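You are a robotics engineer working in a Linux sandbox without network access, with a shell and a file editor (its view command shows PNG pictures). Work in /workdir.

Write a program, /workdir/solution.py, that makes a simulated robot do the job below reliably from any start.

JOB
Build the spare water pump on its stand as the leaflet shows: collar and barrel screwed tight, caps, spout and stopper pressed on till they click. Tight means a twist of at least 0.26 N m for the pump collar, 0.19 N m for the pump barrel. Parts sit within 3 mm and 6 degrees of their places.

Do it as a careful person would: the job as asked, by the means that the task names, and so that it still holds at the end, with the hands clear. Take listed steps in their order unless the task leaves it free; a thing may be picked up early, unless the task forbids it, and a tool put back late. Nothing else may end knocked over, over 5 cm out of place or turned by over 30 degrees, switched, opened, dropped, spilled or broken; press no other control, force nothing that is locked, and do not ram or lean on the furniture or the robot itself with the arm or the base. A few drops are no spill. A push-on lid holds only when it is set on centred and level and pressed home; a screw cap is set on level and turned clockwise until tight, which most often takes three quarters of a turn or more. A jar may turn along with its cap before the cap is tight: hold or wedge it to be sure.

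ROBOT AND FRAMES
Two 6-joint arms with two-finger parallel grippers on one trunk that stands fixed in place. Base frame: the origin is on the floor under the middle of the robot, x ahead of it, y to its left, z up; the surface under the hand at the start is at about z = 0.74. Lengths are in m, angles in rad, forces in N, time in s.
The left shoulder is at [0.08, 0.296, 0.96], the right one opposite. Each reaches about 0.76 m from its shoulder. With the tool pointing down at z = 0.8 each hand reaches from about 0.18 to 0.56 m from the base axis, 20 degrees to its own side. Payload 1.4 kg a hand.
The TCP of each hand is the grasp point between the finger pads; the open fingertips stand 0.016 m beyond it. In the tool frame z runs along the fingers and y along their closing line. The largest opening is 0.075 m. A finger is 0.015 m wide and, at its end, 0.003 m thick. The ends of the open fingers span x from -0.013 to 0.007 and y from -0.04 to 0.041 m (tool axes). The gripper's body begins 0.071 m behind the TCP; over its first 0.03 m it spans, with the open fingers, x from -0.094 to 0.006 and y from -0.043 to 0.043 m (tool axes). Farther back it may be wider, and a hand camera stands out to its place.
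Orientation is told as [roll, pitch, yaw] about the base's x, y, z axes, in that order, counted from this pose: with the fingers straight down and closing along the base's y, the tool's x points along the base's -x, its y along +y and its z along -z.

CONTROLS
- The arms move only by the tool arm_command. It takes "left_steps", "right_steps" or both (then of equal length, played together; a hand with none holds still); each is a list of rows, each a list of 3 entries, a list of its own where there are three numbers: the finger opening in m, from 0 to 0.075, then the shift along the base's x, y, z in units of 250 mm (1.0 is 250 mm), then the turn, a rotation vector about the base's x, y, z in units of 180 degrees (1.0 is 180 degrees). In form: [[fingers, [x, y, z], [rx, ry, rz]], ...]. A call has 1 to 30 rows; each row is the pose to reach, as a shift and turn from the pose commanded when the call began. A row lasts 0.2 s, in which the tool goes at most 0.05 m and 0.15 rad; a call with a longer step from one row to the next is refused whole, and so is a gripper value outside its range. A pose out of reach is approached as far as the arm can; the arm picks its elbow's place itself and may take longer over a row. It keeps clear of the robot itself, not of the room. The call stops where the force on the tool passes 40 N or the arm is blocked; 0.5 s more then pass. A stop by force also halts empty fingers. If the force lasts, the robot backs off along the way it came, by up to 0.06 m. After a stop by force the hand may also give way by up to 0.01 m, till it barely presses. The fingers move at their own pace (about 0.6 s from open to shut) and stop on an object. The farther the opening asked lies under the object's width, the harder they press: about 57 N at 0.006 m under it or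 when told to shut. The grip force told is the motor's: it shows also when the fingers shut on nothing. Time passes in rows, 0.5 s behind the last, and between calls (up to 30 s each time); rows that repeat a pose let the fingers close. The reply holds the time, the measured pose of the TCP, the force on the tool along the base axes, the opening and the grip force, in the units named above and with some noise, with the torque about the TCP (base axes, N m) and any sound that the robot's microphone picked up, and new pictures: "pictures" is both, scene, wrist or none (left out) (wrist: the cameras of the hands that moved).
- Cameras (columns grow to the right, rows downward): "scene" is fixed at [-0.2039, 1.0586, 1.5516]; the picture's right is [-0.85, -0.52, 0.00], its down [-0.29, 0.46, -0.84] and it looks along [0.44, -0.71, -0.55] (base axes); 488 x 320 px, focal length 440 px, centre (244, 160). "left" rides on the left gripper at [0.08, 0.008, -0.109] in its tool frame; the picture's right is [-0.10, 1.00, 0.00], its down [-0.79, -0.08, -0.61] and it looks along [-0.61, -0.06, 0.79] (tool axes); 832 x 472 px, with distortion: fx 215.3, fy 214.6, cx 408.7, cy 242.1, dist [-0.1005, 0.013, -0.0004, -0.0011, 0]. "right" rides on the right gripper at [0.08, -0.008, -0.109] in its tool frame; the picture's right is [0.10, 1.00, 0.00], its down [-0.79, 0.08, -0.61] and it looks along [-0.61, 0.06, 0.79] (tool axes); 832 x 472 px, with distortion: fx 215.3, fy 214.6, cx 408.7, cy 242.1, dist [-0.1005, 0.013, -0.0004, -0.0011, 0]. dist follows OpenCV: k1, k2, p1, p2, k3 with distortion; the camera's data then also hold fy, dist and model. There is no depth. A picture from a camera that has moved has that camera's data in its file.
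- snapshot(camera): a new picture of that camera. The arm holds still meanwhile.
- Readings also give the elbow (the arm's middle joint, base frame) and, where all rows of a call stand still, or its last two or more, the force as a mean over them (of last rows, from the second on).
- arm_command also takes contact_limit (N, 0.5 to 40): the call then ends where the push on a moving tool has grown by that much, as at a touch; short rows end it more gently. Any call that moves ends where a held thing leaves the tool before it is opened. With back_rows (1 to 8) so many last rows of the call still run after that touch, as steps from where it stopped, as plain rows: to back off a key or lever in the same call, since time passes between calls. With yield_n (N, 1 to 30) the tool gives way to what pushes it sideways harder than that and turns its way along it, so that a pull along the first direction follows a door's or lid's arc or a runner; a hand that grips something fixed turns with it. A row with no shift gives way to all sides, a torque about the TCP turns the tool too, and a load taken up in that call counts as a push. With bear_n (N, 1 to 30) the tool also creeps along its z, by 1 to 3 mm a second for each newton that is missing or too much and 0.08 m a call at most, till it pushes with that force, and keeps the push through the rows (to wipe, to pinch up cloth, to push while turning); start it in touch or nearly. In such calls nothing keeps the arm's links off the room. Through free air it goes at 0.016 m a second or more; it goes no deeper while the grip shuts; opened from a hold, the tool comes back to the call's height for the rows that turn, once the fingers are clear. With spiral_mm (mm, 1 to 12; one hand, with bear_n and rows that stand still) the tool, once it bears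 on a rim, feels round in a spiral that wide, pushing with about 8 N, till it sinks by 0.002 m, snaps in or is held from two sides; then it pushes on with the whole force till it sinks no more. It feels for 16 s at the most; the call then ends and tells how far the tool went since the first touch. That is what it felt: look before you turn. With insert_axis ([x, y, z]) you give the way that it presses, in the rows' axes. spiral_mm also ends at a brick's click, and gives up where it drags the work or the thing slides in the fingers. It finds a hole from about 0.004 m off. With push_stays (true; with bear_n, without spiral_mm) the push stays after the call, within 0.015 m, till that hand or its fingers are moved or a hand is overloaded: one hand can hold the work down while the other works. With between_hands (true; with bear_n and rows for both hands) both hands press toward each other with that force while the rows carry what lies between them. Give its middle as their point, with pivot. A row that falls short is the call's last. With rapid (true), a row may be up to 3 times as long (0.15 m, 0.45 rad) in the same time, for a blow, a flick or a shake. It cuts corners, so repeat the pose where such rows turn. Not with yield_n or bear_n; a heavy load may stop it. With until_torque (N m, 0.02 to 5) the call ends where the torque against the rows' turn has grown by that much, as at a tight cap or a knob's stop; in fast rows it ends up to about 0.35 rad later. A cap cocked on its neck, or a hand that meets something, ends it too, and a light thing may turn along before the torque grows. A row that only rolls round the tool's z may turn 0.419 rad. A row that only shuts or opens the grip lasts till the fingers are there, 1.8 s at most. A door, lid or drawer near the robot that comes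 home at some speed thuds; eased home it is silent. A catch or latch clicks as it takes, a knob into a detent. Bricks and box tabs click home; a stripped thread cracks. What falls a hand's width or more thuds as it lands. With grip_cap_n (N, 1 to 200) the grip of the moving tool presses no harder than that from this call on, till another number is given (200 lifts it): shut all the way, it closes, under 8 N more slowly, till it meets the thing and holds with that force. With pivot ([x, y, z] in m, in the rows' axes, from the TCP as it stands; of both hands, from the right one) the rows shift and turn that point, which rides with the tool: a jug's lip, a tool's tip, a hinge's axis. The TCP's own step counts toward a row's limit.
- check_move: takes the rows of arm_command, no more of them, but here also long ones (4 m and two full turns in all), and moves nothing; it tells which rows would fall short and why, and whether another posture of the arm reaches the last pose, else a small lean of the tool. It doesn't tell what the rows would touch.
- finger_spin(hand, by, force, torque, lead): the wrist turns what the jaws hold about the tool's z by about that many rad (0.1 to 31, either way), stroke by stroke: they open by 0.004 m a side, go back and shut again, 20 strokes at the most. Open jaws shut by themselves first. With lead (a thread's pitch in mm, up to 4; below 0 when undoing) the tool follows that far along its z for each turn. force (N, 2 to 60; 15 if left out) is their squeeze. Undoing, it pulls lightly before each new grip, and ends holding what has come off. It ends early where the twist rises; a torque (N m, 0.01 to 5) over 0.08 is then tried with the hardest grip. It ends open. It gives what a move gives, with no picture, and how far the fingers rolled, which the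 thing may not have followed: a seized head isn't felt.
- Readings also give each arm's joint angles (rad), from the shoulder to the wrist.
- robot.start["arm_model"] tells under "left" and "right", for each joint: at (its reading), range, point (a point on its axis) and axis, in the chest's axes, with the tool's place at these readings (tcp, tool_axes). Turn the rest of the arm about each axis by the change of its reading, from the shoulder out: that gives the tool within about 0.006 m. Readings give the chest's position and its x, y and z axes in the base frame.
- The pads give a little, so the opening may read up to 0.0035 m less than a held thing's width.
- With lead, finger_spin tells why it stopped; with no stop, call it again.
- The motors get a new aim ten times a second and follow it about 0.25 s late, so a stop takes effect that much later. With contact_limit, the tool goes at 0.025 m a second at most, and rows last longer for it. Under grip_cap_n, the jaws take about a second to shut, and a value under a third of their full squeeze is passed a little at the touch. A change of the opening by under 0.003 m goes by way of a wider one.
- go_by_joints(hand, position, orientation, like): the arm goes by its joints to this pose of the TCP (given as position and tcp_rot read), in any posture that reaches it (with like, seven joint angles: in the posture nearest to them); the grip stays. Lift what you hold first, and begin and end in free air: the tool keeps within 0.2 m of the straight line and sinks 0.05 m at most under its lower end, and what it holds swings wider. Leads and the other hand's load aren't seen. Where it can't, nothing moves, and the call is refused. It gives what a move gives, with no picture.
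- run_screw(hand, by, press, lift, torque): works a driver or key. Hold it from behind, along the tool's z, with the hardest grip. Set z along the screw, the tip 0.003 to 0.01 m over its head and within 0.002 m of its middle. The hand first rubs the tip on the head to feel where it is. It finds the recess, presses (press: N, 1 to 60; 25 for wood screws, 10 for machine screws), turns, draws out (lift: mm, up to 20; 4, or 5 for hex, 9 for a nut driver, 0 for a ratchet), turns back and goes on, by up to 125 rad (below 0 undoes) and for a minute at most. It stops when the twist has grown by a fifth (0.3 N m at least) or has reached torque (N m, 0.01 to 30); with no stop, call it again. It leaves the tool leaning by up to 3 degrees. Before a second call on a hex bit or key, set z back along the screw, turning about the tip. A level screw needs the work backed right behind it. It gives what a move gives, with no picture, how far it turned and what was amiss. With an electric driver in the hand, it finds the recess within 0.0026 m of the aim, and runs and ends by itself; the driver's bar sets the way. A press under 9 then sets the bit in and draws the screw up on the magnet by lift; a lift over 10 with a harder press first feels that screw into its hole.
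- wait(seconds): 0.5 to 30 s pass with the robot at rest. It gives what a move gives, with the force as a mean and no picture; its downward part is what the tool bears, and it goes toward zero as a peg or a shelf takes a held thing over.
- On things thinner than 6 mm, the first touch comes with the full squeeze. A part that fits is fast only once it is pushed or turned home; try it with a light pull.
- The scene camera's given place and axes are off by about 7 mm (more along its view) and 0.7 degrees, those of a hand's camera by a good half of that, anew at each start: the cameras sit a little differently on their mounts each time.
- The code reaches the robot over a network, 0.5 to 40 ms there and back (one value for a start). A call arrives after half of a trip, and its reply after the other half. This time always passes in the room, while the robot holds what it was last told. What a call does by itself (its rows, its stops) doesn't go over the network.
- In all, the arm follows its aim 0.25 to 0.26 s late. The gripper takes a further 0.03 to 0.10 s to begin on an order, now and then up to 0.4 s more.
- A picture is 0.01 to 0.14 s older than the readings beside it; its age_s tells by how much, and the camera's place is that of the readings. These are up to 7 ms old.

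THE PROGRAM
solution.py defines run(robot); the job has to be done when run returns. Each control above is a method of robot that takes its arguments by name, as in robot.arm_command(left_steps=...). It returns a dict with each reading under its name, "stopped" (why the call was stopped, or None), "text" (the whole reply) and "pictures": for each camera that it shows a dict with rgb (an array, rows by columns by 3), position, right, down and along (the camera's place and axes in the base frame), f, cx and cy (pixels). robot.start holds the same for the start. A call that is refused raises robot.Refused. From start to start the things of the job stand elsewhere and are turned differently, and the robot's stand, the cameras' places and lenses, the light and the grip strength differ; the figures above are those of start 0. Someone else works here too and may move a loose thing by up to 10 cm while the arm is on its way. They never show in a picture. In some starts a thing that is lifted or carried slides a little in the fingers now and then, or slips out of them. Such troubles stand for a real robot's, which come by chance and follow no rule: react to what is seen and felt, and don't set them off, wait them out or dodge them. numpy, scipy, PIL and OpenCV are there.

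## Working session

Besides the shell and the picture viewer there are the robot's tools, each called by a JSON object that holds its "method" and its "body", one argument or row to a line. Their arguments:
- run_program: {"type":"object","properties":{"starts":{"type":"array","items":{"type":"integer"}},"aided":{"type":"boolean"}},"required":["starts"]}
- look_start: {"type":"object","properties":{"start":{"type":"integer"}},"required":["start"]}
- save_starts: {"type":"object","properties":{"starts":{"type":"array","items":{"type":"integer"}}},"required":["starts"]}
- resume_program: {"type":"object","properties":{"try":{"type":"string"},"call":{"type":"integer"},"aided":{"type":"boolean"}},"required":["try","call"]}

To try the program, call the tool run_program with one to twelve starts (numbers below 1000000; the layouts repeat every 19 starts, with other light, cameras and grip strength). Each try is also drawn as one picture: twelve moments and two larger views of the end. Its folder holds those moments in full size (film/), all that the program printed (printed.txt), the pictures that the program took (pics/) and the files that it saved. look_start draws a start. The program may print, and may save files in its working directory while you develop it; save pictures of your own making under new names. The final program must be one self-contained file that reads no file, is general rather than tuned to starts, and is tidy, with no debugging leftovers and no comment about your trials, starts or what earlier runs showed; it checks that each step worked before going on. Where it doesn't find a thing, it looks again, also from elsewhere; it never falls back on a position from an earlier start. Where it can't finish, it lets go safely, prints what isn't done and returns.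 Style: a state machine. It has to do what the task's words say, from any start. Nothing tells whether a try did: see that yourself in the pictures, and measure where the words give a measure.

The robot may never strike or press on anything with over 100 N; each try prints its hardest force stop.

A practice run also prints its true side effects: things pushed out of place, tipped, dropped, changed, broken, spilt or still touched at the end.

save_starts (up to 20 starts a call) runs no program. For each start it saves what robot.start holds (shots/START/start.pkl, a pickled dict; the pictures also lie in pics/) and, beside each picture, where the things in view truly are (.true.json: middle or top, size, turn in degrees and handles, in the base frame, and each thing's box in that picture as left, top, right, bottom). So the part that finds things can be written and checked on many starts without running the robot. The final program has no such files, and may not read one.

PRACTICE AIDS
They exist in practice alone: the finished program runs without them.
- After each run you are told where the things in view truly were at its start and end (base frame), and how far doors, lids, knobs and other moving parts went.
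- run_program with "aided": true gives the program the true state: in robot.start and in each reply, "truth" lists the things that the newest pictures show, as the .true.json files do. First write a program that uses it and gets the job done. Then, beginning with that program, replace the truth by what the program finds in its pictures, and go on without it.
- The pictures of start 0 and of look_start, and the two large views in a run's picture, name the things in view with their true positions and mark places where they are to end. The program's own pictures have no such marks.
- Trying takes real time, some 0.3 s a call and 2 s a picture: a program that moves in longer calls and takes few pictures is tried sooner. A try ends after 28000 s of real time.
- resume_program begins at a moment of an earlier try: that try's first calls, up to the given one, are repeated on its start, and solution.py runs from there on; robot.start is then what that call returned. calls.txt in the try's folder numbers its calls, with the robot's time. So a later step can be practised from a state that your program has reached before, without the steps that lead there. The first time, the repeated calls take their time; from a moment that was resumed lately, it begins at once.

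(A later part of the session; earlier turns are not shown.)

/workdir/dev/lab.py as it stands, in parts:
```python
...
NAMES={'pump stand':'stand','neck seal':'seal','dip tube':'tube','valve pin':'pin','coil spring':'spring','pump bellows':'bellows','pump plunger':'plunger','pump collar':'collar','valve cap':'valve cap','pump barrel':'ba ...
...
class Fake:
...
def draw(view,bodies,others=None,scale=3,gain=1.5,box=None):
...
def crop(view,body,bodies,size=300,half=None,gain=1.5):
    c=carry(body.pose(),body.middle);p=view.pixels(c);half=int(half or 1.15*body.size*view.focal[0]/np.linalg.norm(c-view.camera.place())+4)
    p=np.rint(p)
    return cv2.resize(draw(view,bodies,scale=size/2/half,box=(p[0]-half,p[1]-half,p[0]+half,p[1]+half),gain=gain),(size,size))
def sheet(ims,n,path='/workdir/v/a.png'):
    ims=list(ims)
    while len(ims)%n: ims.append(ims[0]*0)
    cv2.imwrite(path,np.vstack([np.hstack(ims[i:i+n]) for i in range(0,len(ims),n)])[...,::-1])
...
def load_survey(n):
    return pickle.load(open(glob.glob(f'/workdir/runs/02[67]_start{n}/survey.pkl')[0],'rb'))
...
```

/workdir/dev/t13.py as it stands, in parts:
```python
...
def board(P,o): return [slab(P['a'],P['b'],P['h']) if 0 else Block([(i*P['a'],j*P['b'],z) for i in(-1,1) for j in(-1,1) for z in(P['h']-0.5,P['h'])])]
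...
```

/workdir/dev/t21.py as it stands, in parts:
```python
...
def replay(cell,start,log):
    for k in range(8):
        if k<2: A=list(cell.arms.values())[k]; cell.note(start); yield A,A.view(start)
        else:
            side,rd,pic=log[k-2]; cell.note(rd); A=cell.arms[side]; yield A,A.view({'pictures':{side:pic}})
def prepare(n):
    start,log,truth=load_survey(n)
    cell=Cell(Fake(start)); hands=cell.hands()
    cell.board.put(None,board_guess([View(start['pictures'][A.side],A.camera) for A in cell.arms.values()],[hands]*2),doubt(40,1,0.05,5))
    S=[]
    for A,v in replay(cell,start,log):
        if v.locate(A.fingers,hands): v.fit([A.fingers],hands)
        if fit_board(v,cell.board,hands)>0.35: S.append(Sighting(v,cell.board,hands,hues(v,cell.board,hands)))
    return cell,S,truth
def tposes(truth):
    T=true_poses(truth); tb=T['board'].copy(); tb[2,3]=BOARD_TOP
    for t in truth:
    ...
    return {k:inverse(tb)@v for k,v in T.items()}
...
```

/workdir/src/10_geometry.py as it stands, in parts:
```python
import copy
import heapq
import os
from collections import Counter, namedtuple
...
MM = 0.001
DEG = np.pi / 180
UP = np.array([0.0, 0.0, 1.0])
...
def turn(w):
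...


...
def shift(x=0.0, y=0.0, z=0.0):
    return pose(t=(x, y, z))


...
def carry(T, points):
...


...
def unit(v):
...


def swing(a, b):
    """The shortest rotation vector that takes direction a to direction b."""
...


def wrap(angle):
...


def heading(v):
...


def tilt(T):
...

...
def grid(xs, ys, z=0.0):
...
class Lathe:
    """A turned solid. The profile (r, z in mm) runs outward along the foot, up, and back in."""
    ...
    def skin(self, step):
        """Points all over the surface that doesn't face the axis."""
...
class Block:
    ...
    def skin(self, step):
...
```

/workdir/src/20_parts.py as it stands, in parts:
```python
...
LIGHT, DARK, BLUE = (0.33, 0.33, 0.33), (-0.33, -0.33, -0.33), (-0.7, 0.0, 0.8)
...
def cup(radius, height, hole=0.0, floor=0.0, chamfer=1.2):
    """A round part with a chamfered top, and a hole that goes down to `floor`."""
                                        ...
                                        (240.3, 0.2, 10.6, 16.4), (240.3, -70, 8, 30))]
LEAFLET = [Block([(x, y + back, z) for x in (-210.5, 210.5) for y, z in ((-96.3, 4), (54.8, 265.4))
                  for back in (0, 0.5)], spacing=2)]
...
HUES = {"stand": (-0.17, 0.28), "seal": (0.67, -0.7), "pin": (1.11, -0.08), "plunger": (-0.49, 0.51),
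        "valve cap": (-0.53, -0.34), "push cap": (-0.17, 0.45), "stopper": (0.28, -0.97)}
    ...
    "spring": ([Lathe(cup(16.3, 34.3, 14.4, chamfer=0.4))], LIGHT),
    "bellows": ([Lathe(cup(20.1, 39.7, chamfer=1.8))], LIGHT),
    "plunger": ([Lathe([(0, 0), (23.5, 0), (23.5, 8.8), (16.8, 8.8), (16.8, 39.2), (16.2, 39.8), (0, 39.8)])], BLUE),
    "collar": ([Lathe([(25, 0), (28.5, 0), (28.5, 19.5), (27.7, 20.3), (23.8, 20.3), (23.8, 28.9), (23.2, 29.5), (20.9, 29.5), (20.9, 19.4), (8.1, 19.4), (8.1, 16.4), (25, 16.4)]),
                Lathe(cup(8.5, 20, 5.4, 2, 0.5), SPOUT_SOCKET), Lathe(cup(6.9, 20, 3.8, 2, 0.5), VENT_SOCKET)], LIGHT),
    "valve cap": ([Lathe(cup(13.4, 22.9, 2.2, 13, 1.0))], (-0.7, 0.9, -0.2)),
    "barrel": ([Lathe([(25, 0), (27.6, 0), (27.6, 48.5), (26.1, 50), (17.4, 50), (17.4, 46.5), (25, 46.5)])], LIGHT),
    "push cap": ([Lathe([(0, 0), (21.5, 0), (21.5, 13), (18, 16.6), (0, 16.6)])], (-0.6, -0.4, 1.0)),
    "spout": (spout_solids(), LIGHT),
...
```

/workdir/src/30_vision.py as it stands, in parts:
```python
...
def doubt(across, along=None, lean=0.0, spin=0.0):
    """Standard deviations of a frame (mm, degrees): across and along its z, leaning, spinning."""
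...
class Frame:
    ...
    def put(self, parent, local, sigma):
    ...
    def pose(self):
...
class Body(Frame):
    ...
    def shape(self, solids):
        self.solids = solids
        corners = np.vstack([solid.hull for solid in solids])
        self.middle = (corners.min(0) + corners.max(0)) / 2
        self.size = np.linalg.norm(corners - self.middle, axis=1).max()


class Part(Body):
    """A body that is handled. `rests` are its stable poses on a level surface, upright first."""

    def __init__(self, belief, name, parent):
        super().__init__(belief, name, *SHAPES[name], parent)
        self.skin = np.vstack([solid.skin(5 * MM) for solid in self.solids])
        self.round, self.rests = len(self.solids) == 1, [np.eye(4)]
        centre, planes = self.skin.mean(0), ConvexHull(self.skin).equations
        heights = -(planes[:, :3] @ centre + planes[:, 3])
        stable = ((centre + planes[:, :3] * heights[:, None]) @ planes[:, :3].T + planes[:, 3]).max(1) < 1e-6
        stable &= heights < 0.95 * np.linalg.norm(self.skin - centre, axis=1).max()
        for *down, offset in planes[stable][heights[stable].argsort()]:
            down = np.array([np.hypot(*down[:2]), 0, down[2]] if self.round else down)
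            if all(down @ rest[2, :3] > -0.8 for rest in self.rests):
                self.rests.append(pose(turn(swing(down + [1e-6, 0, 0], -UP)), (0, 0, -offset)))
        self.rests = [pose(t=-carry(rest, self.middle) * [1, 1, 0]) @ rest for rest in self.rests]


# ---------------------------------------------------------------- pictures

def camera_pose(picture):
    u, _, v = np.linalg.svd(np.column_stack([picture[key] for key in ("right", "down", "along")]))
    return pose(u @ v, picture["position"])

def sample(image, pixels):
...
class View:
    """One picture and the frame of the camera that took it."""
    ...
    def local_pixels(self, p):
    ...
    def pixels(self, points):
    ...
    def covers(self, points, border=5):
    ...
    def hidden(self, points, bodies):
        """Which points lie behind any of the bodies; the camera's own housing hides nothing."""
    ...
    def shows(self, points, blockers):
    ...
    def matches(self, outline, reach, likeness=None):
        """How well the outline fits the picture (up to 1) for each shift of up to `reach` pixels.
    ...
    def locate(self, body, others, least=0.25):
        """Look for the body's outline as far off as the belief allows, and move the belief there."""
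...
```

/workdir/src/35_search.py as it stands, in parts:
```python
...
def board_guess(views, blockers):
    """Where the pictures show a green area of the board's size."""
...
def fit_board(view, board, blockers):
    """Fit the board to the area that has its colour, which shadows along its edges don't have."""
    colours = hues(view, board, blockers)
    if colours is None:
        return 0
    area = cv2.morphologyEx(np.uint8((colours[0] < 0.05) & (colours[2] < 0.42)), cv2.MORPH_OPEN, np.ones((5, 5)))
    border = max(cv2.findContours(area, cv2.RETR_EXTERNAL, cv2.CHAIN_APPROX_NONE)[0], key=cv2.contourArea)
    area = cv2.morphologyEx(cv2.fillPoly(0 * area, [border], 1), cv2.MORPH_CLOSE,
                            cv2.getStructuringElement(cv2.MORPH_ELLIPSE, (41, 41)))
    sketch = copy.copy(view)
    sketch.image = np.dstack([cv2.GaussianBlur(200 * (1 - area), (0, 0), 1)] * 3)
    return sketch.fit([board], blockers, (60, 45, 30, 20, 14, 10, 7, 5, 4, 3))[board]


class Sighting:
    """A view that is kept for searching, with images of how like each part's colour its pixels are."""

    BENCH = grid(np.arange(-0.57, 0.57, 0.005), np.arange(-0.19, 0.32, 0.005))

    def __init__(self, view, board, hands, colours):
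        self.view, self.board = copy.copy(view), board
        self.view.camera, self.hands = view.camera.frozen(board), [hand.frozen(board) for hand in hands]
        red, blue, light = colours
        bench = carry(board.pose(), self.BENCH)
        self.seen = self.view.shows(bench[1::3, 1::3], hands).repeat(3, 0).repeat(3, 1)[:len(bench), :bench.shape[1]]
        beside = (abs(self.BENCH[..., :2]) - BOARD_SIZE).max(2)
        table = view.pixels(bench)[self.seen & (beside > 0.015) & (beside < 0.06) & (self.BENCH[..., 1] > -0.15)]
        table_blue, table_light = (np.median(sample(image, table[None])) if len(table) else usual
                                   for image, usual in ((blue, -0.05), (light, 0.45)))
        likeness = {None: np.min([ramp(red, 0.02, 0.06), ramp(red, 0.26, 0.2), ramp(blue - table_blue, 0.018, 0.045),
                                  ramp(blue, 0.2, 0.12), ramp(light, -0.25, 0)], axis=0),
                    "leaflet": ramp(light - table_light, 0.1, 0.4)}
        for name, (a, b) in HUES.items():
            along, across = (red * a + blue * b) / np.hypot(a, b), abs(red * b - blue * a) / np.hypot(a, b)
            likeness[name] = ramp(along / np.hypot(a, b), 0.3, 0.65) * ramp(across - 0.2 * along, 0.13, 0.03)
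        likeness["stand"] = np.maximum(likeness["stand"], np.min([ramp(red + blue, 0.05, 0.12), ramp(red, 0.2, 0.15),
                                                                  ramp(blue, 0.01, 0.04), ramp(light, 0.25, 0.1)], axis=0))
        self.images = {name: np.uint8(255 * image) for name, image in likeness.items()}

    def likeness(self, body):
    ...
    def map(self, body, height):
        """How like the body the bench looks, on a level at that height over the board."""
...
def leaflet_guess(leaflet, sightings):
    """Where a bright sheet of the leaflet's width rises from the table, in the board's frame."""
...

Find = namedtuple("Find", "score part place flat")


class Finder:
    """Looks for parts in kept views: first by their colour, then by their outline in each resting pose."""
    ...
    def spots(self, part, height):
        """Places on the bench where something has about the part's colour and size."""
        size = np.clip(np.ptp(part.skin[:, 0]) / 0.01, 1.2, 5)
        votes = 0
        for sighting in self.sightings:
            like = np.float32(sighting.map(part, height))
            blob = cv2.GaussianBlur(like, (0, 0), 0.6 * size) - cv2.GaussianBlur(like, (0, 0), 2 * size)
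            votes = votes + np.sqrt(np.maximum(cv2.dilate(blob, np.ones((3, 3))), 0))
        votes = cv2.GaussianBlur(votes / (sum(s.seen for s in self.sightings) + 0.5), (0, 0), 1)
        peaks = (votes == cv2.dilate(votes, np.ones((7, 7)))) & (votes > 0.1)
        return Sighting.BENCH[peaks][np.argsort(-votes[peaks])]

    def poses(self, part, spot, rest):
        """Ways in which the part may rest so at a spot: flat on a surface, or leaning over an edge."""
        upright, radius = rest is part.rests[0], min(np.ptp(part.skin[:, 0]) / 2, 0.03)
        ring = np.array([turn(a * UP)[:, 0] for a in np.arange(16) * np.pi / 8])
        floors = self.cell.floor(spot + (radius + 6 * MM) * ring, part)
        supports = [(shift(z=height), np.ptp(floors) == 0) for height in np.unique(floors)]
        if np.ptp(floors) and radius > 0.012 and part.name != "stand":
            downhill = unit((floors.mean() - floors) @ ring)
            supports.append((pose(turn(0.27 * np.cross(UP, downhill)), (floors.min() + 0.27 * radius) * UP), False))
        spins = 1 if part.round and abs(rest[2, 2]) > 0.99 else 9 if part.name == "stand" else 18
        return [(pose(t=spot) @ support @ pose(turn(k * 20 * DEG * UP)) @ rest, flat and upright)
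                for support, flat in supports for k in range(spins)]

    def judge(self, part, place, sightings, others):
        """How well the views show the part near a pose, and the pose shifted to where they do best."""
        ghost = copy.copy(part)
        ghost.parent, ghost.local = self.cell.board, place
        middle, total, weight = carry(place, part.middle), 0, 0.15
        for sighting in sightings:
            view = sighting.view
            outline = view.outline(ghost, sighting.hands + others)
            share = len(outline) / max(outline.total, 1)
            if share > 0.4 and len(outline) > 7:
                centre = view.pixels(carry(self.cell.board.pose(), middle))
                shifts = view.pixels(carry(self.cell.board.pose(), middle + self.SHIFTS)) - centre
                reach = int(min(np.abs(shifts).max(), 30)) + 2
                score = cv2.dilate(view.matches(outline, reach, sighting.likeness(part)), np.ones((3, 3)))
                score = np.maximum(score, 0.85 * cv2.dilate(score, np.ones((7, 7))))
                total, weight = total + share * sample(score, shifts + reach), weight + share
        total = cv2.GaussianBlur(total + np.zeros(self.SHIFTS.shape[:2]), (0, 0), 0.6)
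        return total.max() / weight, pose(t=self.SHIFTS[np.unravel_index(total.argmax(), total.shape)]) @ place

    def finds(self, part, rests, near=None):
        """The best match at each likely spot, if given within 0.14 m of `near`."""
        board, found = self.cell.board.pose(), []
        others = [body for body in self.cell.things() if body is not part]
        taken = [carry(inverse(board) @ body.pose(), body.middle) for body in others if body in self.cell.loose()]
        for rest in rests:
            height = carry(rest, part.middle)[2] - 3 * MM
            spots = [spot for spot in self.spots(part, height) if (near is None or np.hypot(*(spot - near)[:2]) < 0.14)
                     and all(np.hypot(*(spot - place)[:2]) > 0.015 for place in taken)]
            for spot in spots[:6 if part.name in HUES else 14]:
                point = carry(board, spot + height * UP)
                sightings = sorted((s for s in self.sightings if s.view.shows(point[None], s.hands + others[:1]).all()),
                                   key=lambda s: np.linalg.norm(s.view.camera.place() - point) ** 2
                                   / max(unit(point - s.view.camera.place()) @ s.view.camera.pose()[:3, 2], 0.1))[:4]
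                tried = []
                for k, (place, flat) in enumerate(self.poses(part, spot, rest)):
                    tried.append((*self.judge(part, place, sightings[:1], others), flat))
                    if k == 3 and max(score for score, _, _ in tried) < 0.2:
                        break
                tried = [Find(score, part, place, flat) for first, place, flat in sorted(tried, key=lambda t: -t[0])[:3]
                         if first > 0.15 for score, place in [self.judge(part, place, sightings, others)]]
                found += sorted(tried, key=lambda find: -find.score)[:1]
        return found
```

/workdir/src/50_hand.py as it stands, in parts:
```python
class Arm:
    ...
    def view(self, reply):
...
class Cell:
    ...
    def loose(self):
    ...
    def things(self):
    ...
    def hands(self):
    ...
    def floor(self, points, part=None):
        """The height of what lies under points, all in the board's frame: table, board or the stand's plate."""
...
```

View /workdir/v/a.png

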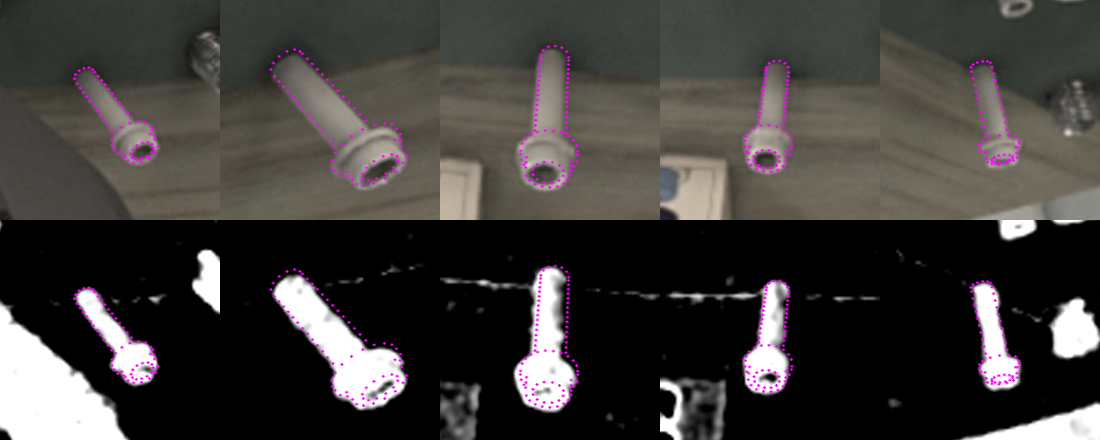

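```bash
cd /workdir; python - <<'E'
p='src/35_search.py'; s=open(p).read()
a=s.index('    def poses(self'); b=s.index('    def judge(')
s=s[:a]+'''    def poses(self, part, spot, rest):
        """Ways in which the part may rest so at a spot: flat on a surface, or leaning over an edge."""
        upright, radius = rest is part.rests[0], min(np.ptp(part.skin[:, 0]) / 2, 0.03)
        if upright and part.name == "spout":
            return [(SPOUT_HOLDER, True)]
        ring = np.array([turn(a * UP)[:, 0] for a in np.arange(16) * np.pi / 8])
        floors = self.cell.floor(spot + (radius + 6 * MM) * ring, part)
        supports = [(shift(z=height), np.ptp(floors) == 0) for height in np.unique(floors)]
        if np.ptp(floors) and upright and radius > 0.012 and part.name != "stand":
            downhill = unit((floors.mean() - floors) @ ring)
            supports.append((pose(turn(0.27 * np.cross(UP, downhill)), (floors.min() + 0.27 * radius) * UP), False))
        spins = 1 if part.round and abs(rest[2, 2]) > 0.99 else 18
        return [(pose(t=spot) @ support @ pose(turn(k * 100 * DEG * UP)) @ rest, flat and upright)
                for k in range(spins) for support, flat in supports]

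'''+s[b:]
a=s.index('    def finds(self')
s=s[:a]+'''    def best(self, part, rest, spot, others):
        """The best match of the part resting so at a spot, in the views that show the spot best."""
        point = carry(self.cell.board.pose(), spot + carry(rest, part.middle)[2] * UP)
        sightings = sorted((s for s in self.sightings if s.view.shows(point[None], s.hands + others).all()),
                           key=lambda s: np.linalg.norm(s.view.camera.place() - point) ** 2
                           / (unit(point - s.view.camera.place()) @ s.view.camera.pose()[:3, 2]))[:4]
        tried = []
        for place, flat in self.poses(part, spot, rest):
            tried.append(Find(*self.judge(part, place, sightings[:1], others), part, flat))
            if len(tried) == 5 and max(find.score for find in tried) < 0.25:
                break
        penalty = 0 if rest is part.rests[0] else 0.07
        return max((Find(score - penalty, place, part, find.flat) for find in sorted(tried, key=merit)[-3:]
                    if find.score > 0.2 for score, place in [self.judge(part, find.place, sightings, others)]),
                   key=merit, default=Find(0, None, part, False))

    def vacant(self, spot, room):
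        return all(np.hypot(*(spot - carry(part.local, part.middle))[:2]) > room + np.ptp(part.skin, axis=0).min() / 2
                   for part in self.cell.loose())

    def finds(self, part, near):
        """Matches at the likeliest spots that no known part takes up, if asked only around `near`."""
        others = [body for body in self.cell.things() if body is not part]
        for rest in part.rests[:1 if part.name == "stand" else None]:
            if rest is part.rests[0] and part.name == "spout":
                spots = [carry(SPOUT_HOLDER, part.middle) * [1, 1, 0]]
            else:
                spots = [spot for spot in self.spots(part, carry(rest, part.middle)[2] - 3 * MM)
                         if self.vacant(spot, 0) and (near is None or np.hypot(*(spot - near)[:2]) < 0.15)]
            for spot in spots[:6 if part.name in HUES else 30]:
                find = self.best(part, rest, spot, others)
                yield find

    def search(self, parts, near=None):
        """Enter the parts that are found in the belief, the clearest first."""
        for least in (0.62, 0.35):
            finds = [find for part in parts if not part.known for find in self.finds(part, near) if find.score > least]
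            for find in sorted(finds, key=merit, reverse=True):
                if not find.part.known and self.vacant(carry(find.place, find.part.middle), 2 * MM):
                    find.part.put(self.cell.board, find.place, doubt(4, 0.3, 0.1, 8) if find.flat else doubt(4, 4, 7, 8))
                    find.part.known, find.part.score = True, find.score
'''
s=s.replace('''Find = namedtuple("Find", "score part place flat")
''','''Find = namedtuple("Find", "score place part flat")


def merit(option):
    return option.score
''')
open(p,'w').write(s)
p='src/20_parts.py'; s=open(p).read()
s=s.replace("LEAFLET = [","SPOUT_HOLDER = shift(240.3 * MM, 0.2 * MM, 3 * MM)\nLEAFLET = [")
s=s.replace('"bellows": ([Lathe(cup(20.1, 39.7, chamfer=1.8))], LIGHT),','"bellows": ([Lathe([(18, 0), (20.1, 0), (20.1, 37.9), (18.3, 39.7), (0, 39.7), (0, 37), (18, 37)])], LIGHT),')
s=s.replace('Lathe([(0, 0), (23.5, 0), (23.5, 8.8), (16.8, 8.8), (16.8, 39.2), (16.2, 39.8), (0, 39.8)])','Lathe([(20.5, 0), (23.5, 0), (23.5, 8.8), (16.8, 8.8), (16.8, 39.2), (16.2, 39.8), (0, 39.8), (0, 6.5), (20.5, 6.5)])')
s=s.replace('Lathe(cup(13.4, 22.9, 2.2, 13, 1.0))','Lathe([(11, 0), (13.4, 0), (13.4, 21.9), (12.4, 22.9), (2.2, 22.9), (2.2, 19), (11, 19)])')
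s=s.replace('Lathe([(0, 0), (21.5, 0), (21.5, 13), (18, 16.6), (0, 16.6)])','Lathe([(17.2, 0), (21.5, 0), (21.5, 13), (18, 16.6), (0, 16.6), (0, 10), (17.2, 10)])')
open(p,'w').write(s)
E
cd dev; cat > t23.py <<'E'
from t21 import *
for n in map(int,sys.argv[1:]):
    cell,S,truth=prepare(n); T=tposes(truth); t1=time.time()
    cell.leaflet.local=leaflet_guess(cell.leaflet,S); cell.leaflet.known=cell.holders.known=True
    Finder(cell,S).search(list(cell.parts.values()))
    tl={NAMES.get(t['name']):t.get('tilt',0) for t in truth}
    line='%d '%n
    for name,p in cell.parts.items():
        if not p.known: line+=' %s MISSING'%name; continue
        e=np.linalg.norm((carry(p.local,p.middle)-carry(T[name],p.middle))[:2])*1000; dt=tilt(p.local)/DEG-tl[name]; dz=(p.local-T[name])[2,3]*1000
        sp=0 if p.round else wrap(heading(p.local[:,0])-heading(T[name][:,0]))/DEG
        if name=='stand': sp=(sp+90)%180-90
        if e>8 or abs(dt)>6 or abs(sp)>12 or p.score<0.42 or abs(dz)>5: line+=' [%s %.2f e%.0f dz%.0f tilt %.0f/%d spin %.0f]'%(name,p.score,e,dz,tilt(p.local)/DEG,tl[name],sp)
    print(line,'t %.1f'%(time.time()-t1),flush=True)
E
cat > par.sh <<'E'
#!/bin/bash
s=$1; shift
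python $s 0 1 2 3 4 5 6 7 8 9 > /tmp/a.txt 2>&1 &
python $s 10 11 12 13 14 15 16 17 18 > /tmp/b.txt 2>&1
wait; cat /tmp/a.txt /tmp/b.txt
E
chmod +x par.sh; ./par.sh t23.py
```

```text
0  t 38.3
1  [collar 0.61 e4 dz0 tilt 0/0 spin 174] t 47.5
2  stand MISSING t 34.0
3  [collar 0.53 e4 dz0 tilt 0/0 spin -173] [valve cap 0.59 e9 dz0 tilt 0/0 spin 0] [barrel 0.67 e6 dz9 tilt 15/16 spin 0] t 48.4
4  [spring 0.45 e6 dz6 tilt 15/18 spin 0] [plunger 0.79 e3 dz8 tilt 15/17 spin 0] t 56.1
5  t 36.0
6  [collar 0.71 e2 dz11 tilt 15/14 spin 3] t 36.3
7  [collar 0.53 e3 dz0 tilt 0/0 spin 170] t 46.2
8  [spring 0.42 e3 dz0 tilt 0/0 spin 0] [collar 0.49 e3 dz0 tilt 0/0 spin 171] t 42.9
9  [seal 0.82 e26 dz-9 tilt 0/0 spin 0] [tube 0.73 e27 dz-9 tilt 0/0 spin 0] [pin 0.65 e12 dz0 tilt 0/0 spin 0] [spring 0.56 e13 dz0 tilt 0/0 spin 0] [plunger 0.85 e10 dz0 tilt 0/0 spin 0] [collar 0.60 e19 dz0 tilt 0/0 spin 174] [valve cap 0.54 e11 dz0 tilt 0/0 spin 0] t 59.0
10  [spring 0.36 e4 dz6 tilt 15/20 spin 0] t 45.1
11  [stand 0.39 e2 dz0 tilt 0/0 spin 79] [collar 0.43 e3 dz-9 tilt 0/0 spin -49] t 48.4
12  [collar 0.54 e4 dz0 tilt 0/0 spin 173] [push cap 0.85 e3 dz9 tilt 15/19 spin 0] t 46.7
13  [collar 0.52 e6 dz0 tilt 0/0 spin 170] t 51.4
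14  [spring 0.41 e8 dz-5 tilt 15/0 spin 0] [collar 0.60 e3 dz14 tilt 15/14 spin -1] t 64.2
15  [collar 0.38 e13 dz0 tilt 0/0 spin 9] t 41.6
16  [barrel 0.79 e6 dz8 tilt 15/15 spin 0] t 38.6
17  [barrel 0.79 e5 dz8 tilt 15/13 spin 0] t 46.3
18  bellows MISSING [barrel 0.81 e3 dz9 tilt 15/11 spin 0] t 36.6
```

```bash
cd /workdir/dev; cat > t22.py <<'E'
from t21 import *
rows=[]
for arg in sys.argv[1:]:
    n,name=arg.split(':'); n=int(n)
    cell,S,truth=prepare(n); T=tposes(truth); cell.leaflet.local=leaflet_guess(cell.leaflet,S); cell.leaflet.known=cell.holders.known=True
    F=Finder(cell,S); p=cell.parts[name]; print(T[name][:3,3])
    fs=sorted(F.finds(p,T[name][:3,3]),key=merit)[::-1]
    for x in fs[:3]:
        if x.place is not None: print(round(x.score,2),x.place[:3,3],tilt(x.place)/DEG,(heading(x.place[:,0])-heading(T[name][:,0]))/DEG)
    p.local=fs[0].place if fs[0].place is not None else T[name]; ims=[]; ims2=[]
    for s in sorted(S,key=lambda s:np.linalg.norm(s.view.camera.place()-p.place())):
        if s.view.covers(p.place()):
            ims.append(crop(s.view,p,[p],size=200)); v=copy.copy(s.view); v.image=np.dstack([s.likeness(p)]*3); ims2.append(crop(v,p,[p],size=200,gain=1))
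    z=[ims[0]*0]*4; rows+=(ims+z)[:4]+(ims2+z)[:4]
sheet(rows,8)
E
python t22.py 2:stand 11:stand 11:collar 15:collar 18:bellows 10:spring
```

```text
[0.0667 0.0192 0.    ]
[-0.032  0.01   0.   ]
0.39 [-0.034  0.01   0.   ] 0.0 -101.00000000000001
[-0.3358 -0.1036  0.    ]
0.43 [-0.337  -0.1055 -0.009 ] 0.0 -49.00000000000001
0.36 [-0.338  -0.1055  0.0246] 179.99994270167375 -189.00000000000009
0.17 [-0.3136 -0.1089  0.0284] 89.99999999999999 -127.63633617744351
[-0.3478  0.2394 -0.009 ]
0.38 [-0.3515  0.2512 -0.009 ] 0.0 8.999999999999993
0.25 [-0.3474  0.2161  0.0194] 90.0 67.63639109533199
0.24 [-0.342   0.2245  0.0246] 179.99994269531328 -51.00000000000004
[ 0.4371  0.1714 -0.017 ]
0.6 [ 0.2825  0.1795 -0.009 ] 0.0 54.00000000000002
0.46 [0.2761 0.202  0.011 ] 90.0 -25.99999999999993
0.32 [0.278  0.205  0.0307] 179.99994270167375 234.0
[-0.425  0.009 -0.011]
0.36 [-0.424   0.01   -0.0046] 15.469860468532225 -128.0
0.24 [-0.4476  0.0174  0.0072] 90.0 -148.0
0.23 [-0.43    0.01    0.0253] 179.99994270167375 51.99999999999999
```

View /workdir/v/a.png

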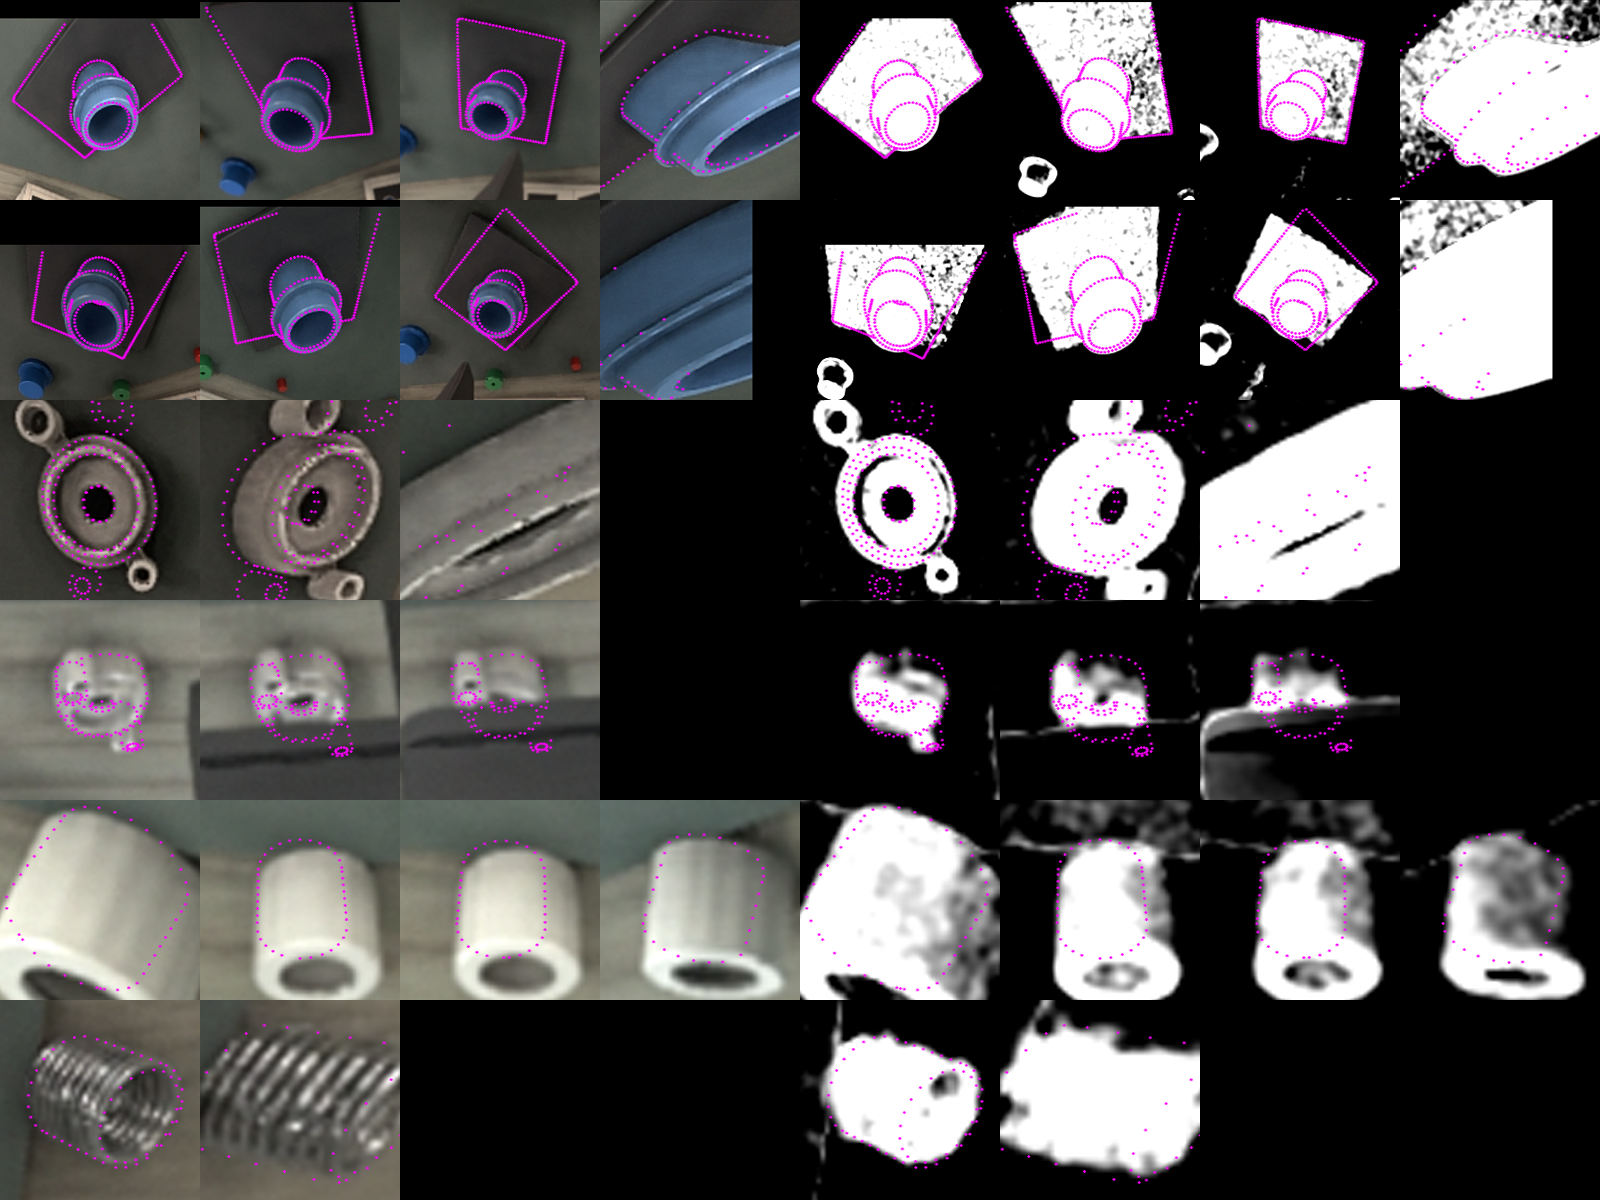

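```bash
cd /workdir/dev; cat > t24.py <<'E'
from t21 import *
n=int(sys.argv[1])
start,log,truth=load_survey(n)
cell=Cell(Fake(start)); hands=cell.hands()
cell.board.put(None,board_guess([View(start['pictures'][A.side],A.camera) for A in cell.arms.values()],[hands]*2),doubt(40,1,0.05,5)); ims=[]
for A,v in replay(cell,start,log):
    if v.locate(A.fingers,hands): v.fit([A.fingers],hands)
    before=draw(v,[cell.board],hands,scale=1)[:300]
    print(fit_board(v,cell.board,hands))
    if A.side=='left': ims+=[before,draw(v,[cell.board,cell.holders],hands,scale=1)[:300]]
sheet(ims,2)
E
python t24.py 9
```

```text
0.7228915662650602
0.8148148148148148
0.6557377049180327
0.9347826086956522
0.8596491228070176
0.5882352941176471
0.7317073170731707
0.8620689655172413
```

View /workdir/v/a.png

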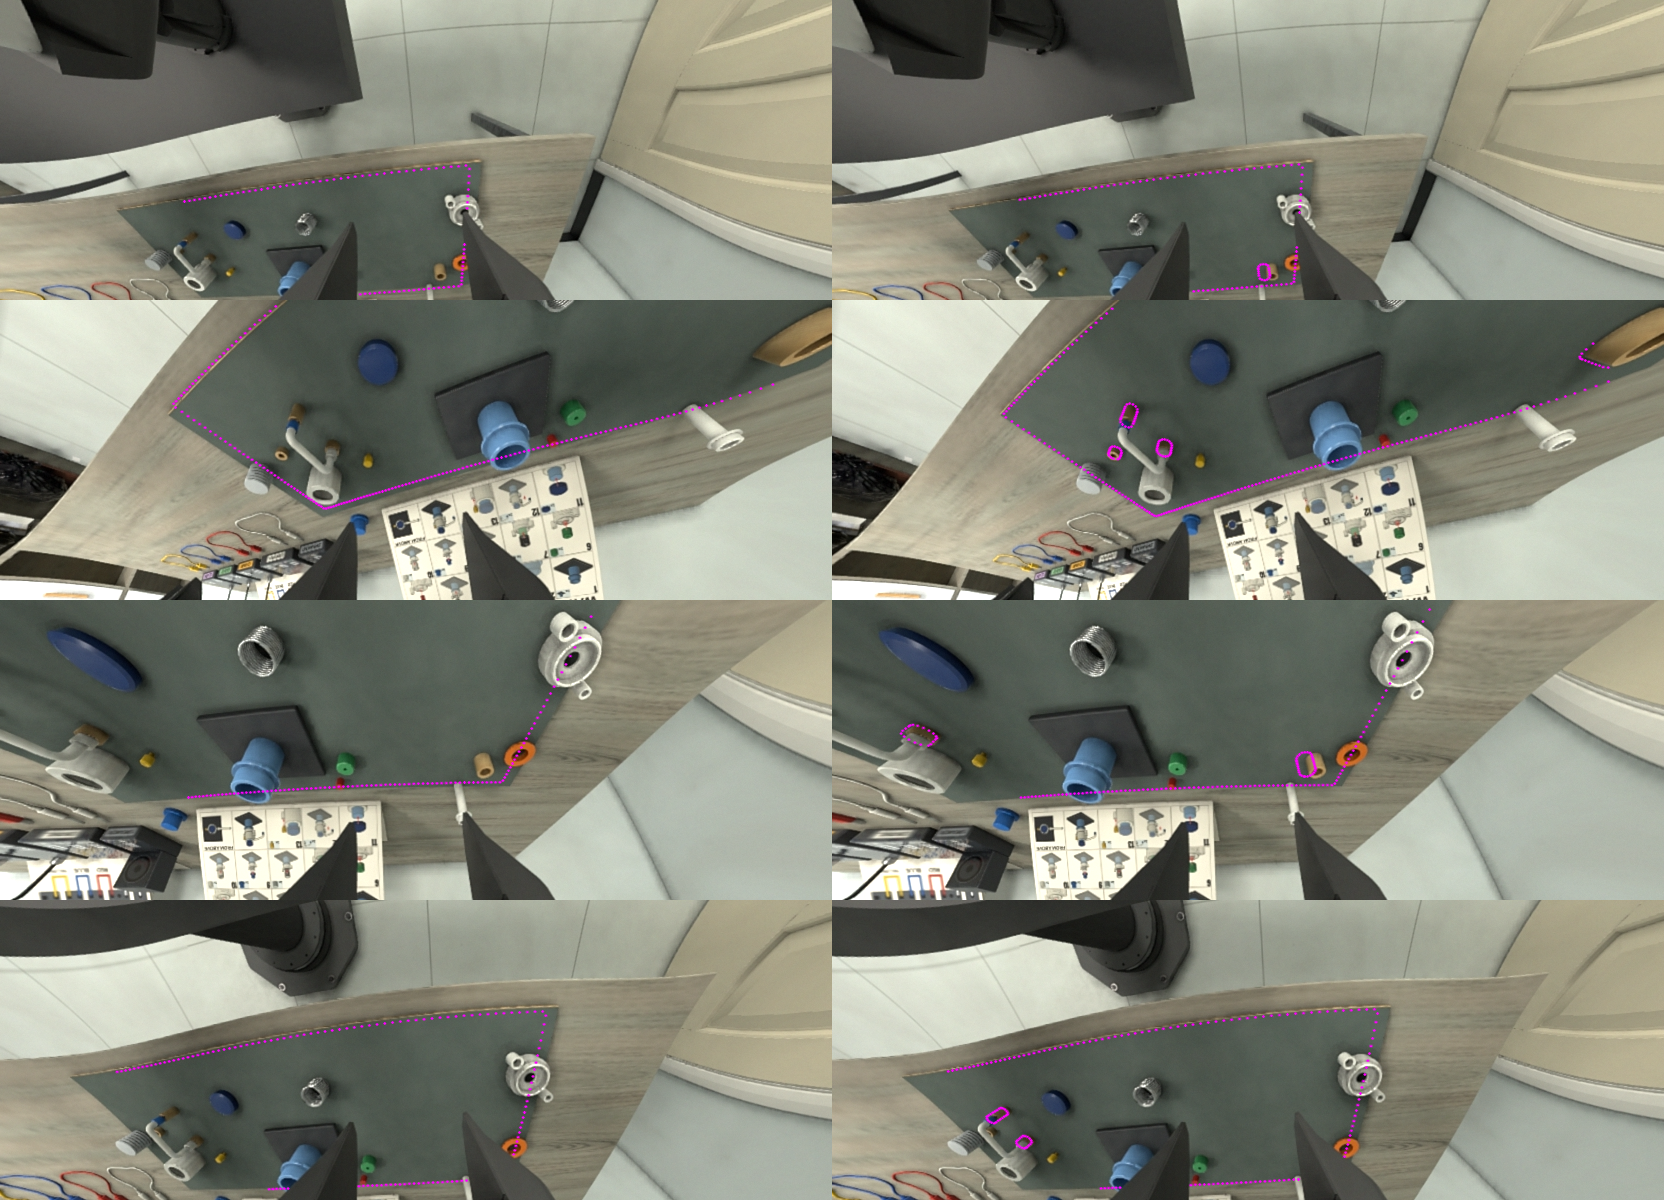

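```bash
cd /workdir; python - <<'E'
p='src/35_search.py'; s=open(p).read()
a=s.index('    area = cv2.morphologyEx(np.uint8((colours'); b=s.index('    return sketch.fit')
s=s[:a]+'''    red, blue, light = colours
    area = np.uint8((red < 0.05) & (red > -0.15) & (abs(blue) < 0.12) & (light < 0.42))
    sketch = copy.copy(view)
    sketch.lens, sketch.focal, sketch.centre = np.zeros(5), np.array([200.0, 200.0]), np.array([420.0, 280.0])
    rays = grid(np.arange(-420, 420) / 200, np.arange(-280, 280) / 200, 1).transpose(1, 0, 2)
    area = cv2.remap(cv2.morphologyEx(area, cv2.MORPH_OPEN, np.ones((7, 7))), np.float32(view.local_pixels(rays)),
                     None, cv2.INTER_NEAREST)
    border = max(cv2.findContours(area, cv2.RETR_EXTERNAL, cv2.CHAIN_APPROX_NONE)[0], key=cv2.contourArea)
    sketch.image = np.dstack([cv2.GaussianBlur(cv2.fillPoly(0 * area + 200, [cv2.convexHull(border)], 0), (0, 0), 1)] * 3)
    sketch.covers = view.covers
'''+s[b:]
s=s.replace('''np.maximum(likeness["stand"], np.min([''','''np.maximum(likeness["stand"], 0.5 * np.min([''')
s=s.replace("BENCH = grid(np.arange(-0.57, 0.57, 0.005), np.arange(-0.19, 0.32, 0.005))","BENCH = grid(np.arange(-0.555, 0.555, 0.005), np.arange(-0.19, 0.305, 0.005))")
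a=s.index('    def poses(self')
s=s[:a]+'''    def poses(self, part, spot, rest):
        """Ways in which the part may rest so at a spot: flat on a surface, or leaning over an edge."""
        upright, radius = rest is part.rests[0], np.ptp(part.core[:, 0]) / 2
        if upright and part.name == "spout":
            return [(SPOUT_HOLDER, True)]
        ring = np.array([turn(a * UP)[:, 0] for a in np.arange(16) * np.pi / 8])
        floors = self.cell.floor(spot + (radius + 8 * MM) * ring, part)
        supports = [(shift(z=height), np.ptp(floors) == 0) for height in np.unique(floors)]
        if np.ptp(floors) and upright and radius > 0.012 and part.name != "stand":
            downhill = unit((floors.mean() - floors) @ ring)
            supports.append((pose(turn(0.27 * np.cross(UP, downhill)), (floors.min() + 0.27 * radius) * UP), False))
        return [(pose(t=spot) @ support @ pose(turn(k * 105 * DEG * UP)) @ rest, flat and upright)
                for k in range(1 if abs(rest[2, 2]) > 0.99 else 24) for support, flat in supports]

    def judge(self, part, solids, place, sightings):
        """How well the views show the solids near a pose, and the pose shifted to where they do best."""
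        ghost, board = copy.copy(part), self.cell.board.pose()
        ghost.parent, ghost.local, ghost.solids = None, board @ place, solids
        middle, total, weight = carry(place, part.middle), np.zeros(self.SHIFTS.shape[:2]), 0.15
        for sighting, blockers in sightings:
            view = sighting.view
            outline = view.outline(ghost, blockers)
            share = len(outline) / max(outline.total, 1)
            if share > 0.4 and len(outline) > 7:
                shifts = view.pixels(carry(board, middle + self.SHIFTS)) - view.pixels(carry(board, middle))
                reach = int(min(np.abs(shifts).max(), 30)) + 2
                score = cv2.dilate(view.matches(outline, reach, sighting.likeness(part)), np.ones((3, 3)))
                score = np.maximum(score, 0.85 * cv2.dilate(score, np.ones((7, 7))))
                total, weight = total + share * sample(score, shifts + reach), weight + share
        total = cv2.GaussianBlur(total, (0, 0), 0.6)
        return total.max() / weight, pose(t=self.SHIFTS[np.unravel_index(total.argmax(), total.shape)]) @ place

    def witnesses(self, part, middle):
        """The sightings that show a place best, each with the bodies that hide some of what is around it."""
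        point, found = carry(self.cell.board.pose(), middle), []
        around = point + part.size * np.vstack([np.eye(3), -np.eye(3), np.zeros(3)]) * 0.8
        others = [body for body in self.cell.things() if body is not part]
        for sighting in self.sightings:
            view = sighting.view
            if view.covers(point):
                blockers = [body for body in sighting.hands + others if view.hidden(around, [body]).any()]
                sight = point - view.camera.place()
                quality = view.shows(around, blockers).mean() ** 2 * (sight @ view.camera.pose()[:3, 2]) / (sight @ sight) ** 1.5
                found.append((quality, sighting, blockers))
        return [entry[1:] for entry in sorted(found, key=lambda entry: -entry[0])[:4] if entry[0] > 0]

    def best(self, part, rests, spot):
        """The best match of the part's core at a spot. Upright is preferred where it fits about as well."""
        witnesses = self.witnesses(part, spot + carry(rests[0], part.middle)[2] * UP)
        solids, finds = part.solids[:None if part.name == "spout" else 1], [Find(0, None, part, False)]
        for rest in rests:
            tried = []
            for place, flat in self.poses(part, spot, rest):
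                tried.append(Find(*self.judge(part, solids, place, witnesses[:1]), part, flat))
                if len(tried) == 7 and max(tried, key=merit).score < 0.25:
                    break
            finds += [Find(score - 0.07 * (rest is not part.rests[0]), place, part, find.flat)
                      for find in sorted(tried, key=merit)[-3:] if find.score > 0.2
                      for score, place in [self.judge(part, solids, find.place, witnesses)]]
        return max(finds, key=merit)

    def spun(self, part, place):
        """The pose turned about the core's axis to where the rest of the part fits best."""
        witnesses = self.witnesses(part, carry(place, part.middle))[:2]
        spins = [place @ pose(turn(k * 6 * DEG * UP)) for k in range(30 if part.name == "stand" else 60)]
        return max(spins, key=lambda T: self.judge(part, part.solids, T, witnesses)[0])

    def vacant(self, spot, room):
        return all(np.hypot(*(spot - carry(part.local, part.middle))[:2]) > room + np.ptp(part.core, axis=0).min() / 2
                   for part in self.cell.loose())

    def finds(self, part, rests, near):
        """Matches at the likeliest spots that no known part takes up, if asked only around `near`."""
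        for rest in rests:
            if rest is part.rests[0] and part.name == "spout":
                spots = [carry(SPOUT_HOLDER, part.middle) * [1, 1, 0]]
            else:
                spots = [spot for spot in self.spots(part, carry(rest, part.middle)[2] - 3 * MM)
                         if self.vacant(spot, 0) and (near is None or np.hypot(*(spot - near)[:2]) < 0.15)]
            yield from (self.best(part, [rest], spot) for spot in spots[:5 if part.name in HUES else 24 // len(rests) + 4])

    def search(self, parts, near=None):
        """Enter the parts that are found in the belief: first those that clearly stand upright, then the rest."""
        for least, count in ((0.66, 1), (0.33, None)):
            finds = [find for part in parts if not part.known for find in self.finds(part, part.rests[:count], near)]
            for score, place, part, flat in sorted(finds, key=merit, reverse=True):
                if score > least and not part.known and self.vacant(carry(place, part.middle), 2 * MM):
                    if part.name in ("stand", "collar"):
                        place = self.spun(part, place)
                    part.put(self.cell.board, place, doubt(4, 0.3, 0.1, 5) if flat else doubt(4, 4, 7, 5))
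                    part.known, part.score = True, score
'''
s=s.replace("size = np.clip(np.ptp(part.skin[:, 0]) / 0.01, 1.2, 5)","size = np.clip(np.ptp(part.core[:, 0]) / 0.01, 1.2, 5)")
open(p,'w').write(s)
p='src/30_vision.py'; s=open(p).read()
a=s.index('class Part(Body)'); b=s.index('# ---------------------------------------------------------------- pictures')
s=s[:a]+'''class Part(Body):
    """A body that is handled. `rests` are its stable poses on a level surface, upright first."""

    def __init__(self, belief, name, parent):
        super().__init__(belief, name, *SHAPES[name], parent)
        self.core = self.skin if name == "spout" else self.solids[0].skin(5 * MM)
        self.rests = [np.eye(4)]
        centre, planes = self.core.mean(0), ConvexHull(self.core).equations
        heights = -(planes[:, :3] @ centre + planes[:, 3])
        stable = ((centre + planes[:, :3] * heights[:, None]) @ planes[:, :3].T + planes[:, 3]).max(1) < 1e-6
        stable &= (heights < 0.95 * np.linalg.norm(self.core - centre, axis=1).max()) & (name != "stand")
        for *down, offset in planes[stable][heights[stable].argsort()]:
            down = np.array(down if name == "spout" else [np.hypot(*down[:2]), 0, down[2]])
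            if all(down @ rest[2, :3] > -0.8 for rest in self.rests):
                rest = pose(turn(swing(down + [1e-6, 0, 0], -UP)), (0, 0, -offset))
                self.rests.append(pose(t=-carry(rest, self.middle) * [1, 1, 0]) @ rest)

    @functools.cached_property
    def skin(self):
        return np.vstack([solid.skin(5 * MM) for solid in self.solids])


'''+s[b:]
s=s.replace('''    @functools.cached_property
    def skin(self):
        return np.vstack([solid.skin(5 * MM) for solid in self.solids])


''','''
''')
s=s.replace('''        self.size = np.linalg.norm(corners - self.middle, axis=1).max()
''','''        self.size = np.linalg.norm(corners - self.middle, axis=1).max()

    @functools.cached_property
    def skin(self):
        return np.vstack([solid.skin(5 * MM) for solid in self.solids])
''')
open(p,'w').write(s)
p='src/10_geometry.py'; s=open(p).read()
s=s.replace("import heapq\n","import functools\nimport heapq\n")
open(p,'w').write(s)
E
cd dev; sed -i 's/if fit_board(v,cell.board,hands)>0.35: S/if fit_board(v,cell.board,hands)>0: S/' t21.py; sed -i "s/sp=0 if p.round else/sp=0 if len(p.solids)==1 else/; s/or abs(dz)>5:/or abs(dz)>5 and not tl[name]:/" t23.py; ./par.sh t23.py
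```

```text
Traceback (most recent call last):
  File "/workdir/dev/t23.py", line 3, in <module>
    cell,S,truth=prepare(n); T=tposes(truth); t1=time.time()
                 ~~~~~~~^^^
  File "/workdir/dev/t21.py", line 14, in prepare
    if fit_board(v,cell.board,hands)>0: S.append(Sighting(v,cell.board,hands,hues(v,cell.board,hands)))
                                                 ~~~~~~~~^^^^^^^^^^^^^^^^^^^^^^^^^^^^^^^^^^^^^^^^^^^^^
  File "/workdir/src/35_search.py", line 66, in __init__
    table = view.pixels(bench)[self.seen & (beside > 0.015) & (beside < 0.06) & (self.BENCH[..., 1] > -0.15)]
                               ~~~~~~~~~~^~~~~~~~~~~~~~~~~~
ValueError: operands could not be broadcast together with shapes (222,99) (223,99) 
Traceback (most recent call last):
  File "/workdir/dev/t23.py", line 3, in <module>
    cell,S,truth=prepare(n); T=tposes(truth); t1=time.time()
                 ~~~~~~~^^^
  File "/workdir/dev/t21.py", line 14, in prepare
    if fit_board(v,cell.board,hands)>0: S.append(Sighting(v,cell.board,hands,hues(v,cell.board,hands)))
                                                 ~~~~~~~~^^^^^^^^^^^^^^^^^^^^^^^^^^^^^^^^^^^^^^^^^^^^^
  File "/workdir/src/35_search.py", line 66, in __init__
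    table = view.pixels(bench)[self.seen & (beside > 0.015) & (beside < 0.06) & (self.BENCH[..., 1] > -0.15)]
                               ~~~~~~~~~~^~~~~~~~~~~~~~~~~~
ValueError: operands could not be broadcast together with shapes (222,99) (223,99) 
```

```bash
cd /workdir; sed -i 's/BENCH = grid(np.arange(-0.555, 0.555, 0.005), np.arange(-0.19, 0.305, 0.005))/BENCH = 0.005 * grid(np.arange(-111, 111), np.arange(-38, 61))/; s/\.repeat(3, 0)\.repeat(3, 1)\[:len(bench), :bench.shape\[1\]\]/.repeat(3, 0).repeat(3, 1)/' src/35_search.py; cd dev; ./par.sh t23.py
```

```text
0  t 4.5
1  t 5.4
2  t 3.6
3  t 5.6
4  [bellows 0.85 e7 dz-9 tilt 0/0 spin 0] t 7.4
5  t 4.2
6  [seal 0.90 e3 dz-9 tilt 0/0 spin 0] t 5.7
7  t 4.2
8  t 4.2
9  [tube 0.73 e11 dz-9 tilt 0/0 spin 0] [collar 0.76 e7 dz-9 tilt 0/0 spin 2] t 4.4
10  [spring 0.37 e2 dz6 tilt 15/20 spin 0] t 4.3
11  t 5.6
12  t 5.3
13  t 5.6
14  [spring 0.40 e4 dz0 tilt 0/0 spin 0] t 7.1
15  t 4.9
16  t 7.6
17  [seal 0.86 e9 dz-9 tilt 0/0 spin 0] t 6.0
18  [bellows 0.43 e13 dz28 tilt 90/90 spin 0] [barrel 0.70 e7 dz2 tilt 0/11 spin 0] t 4.8
```

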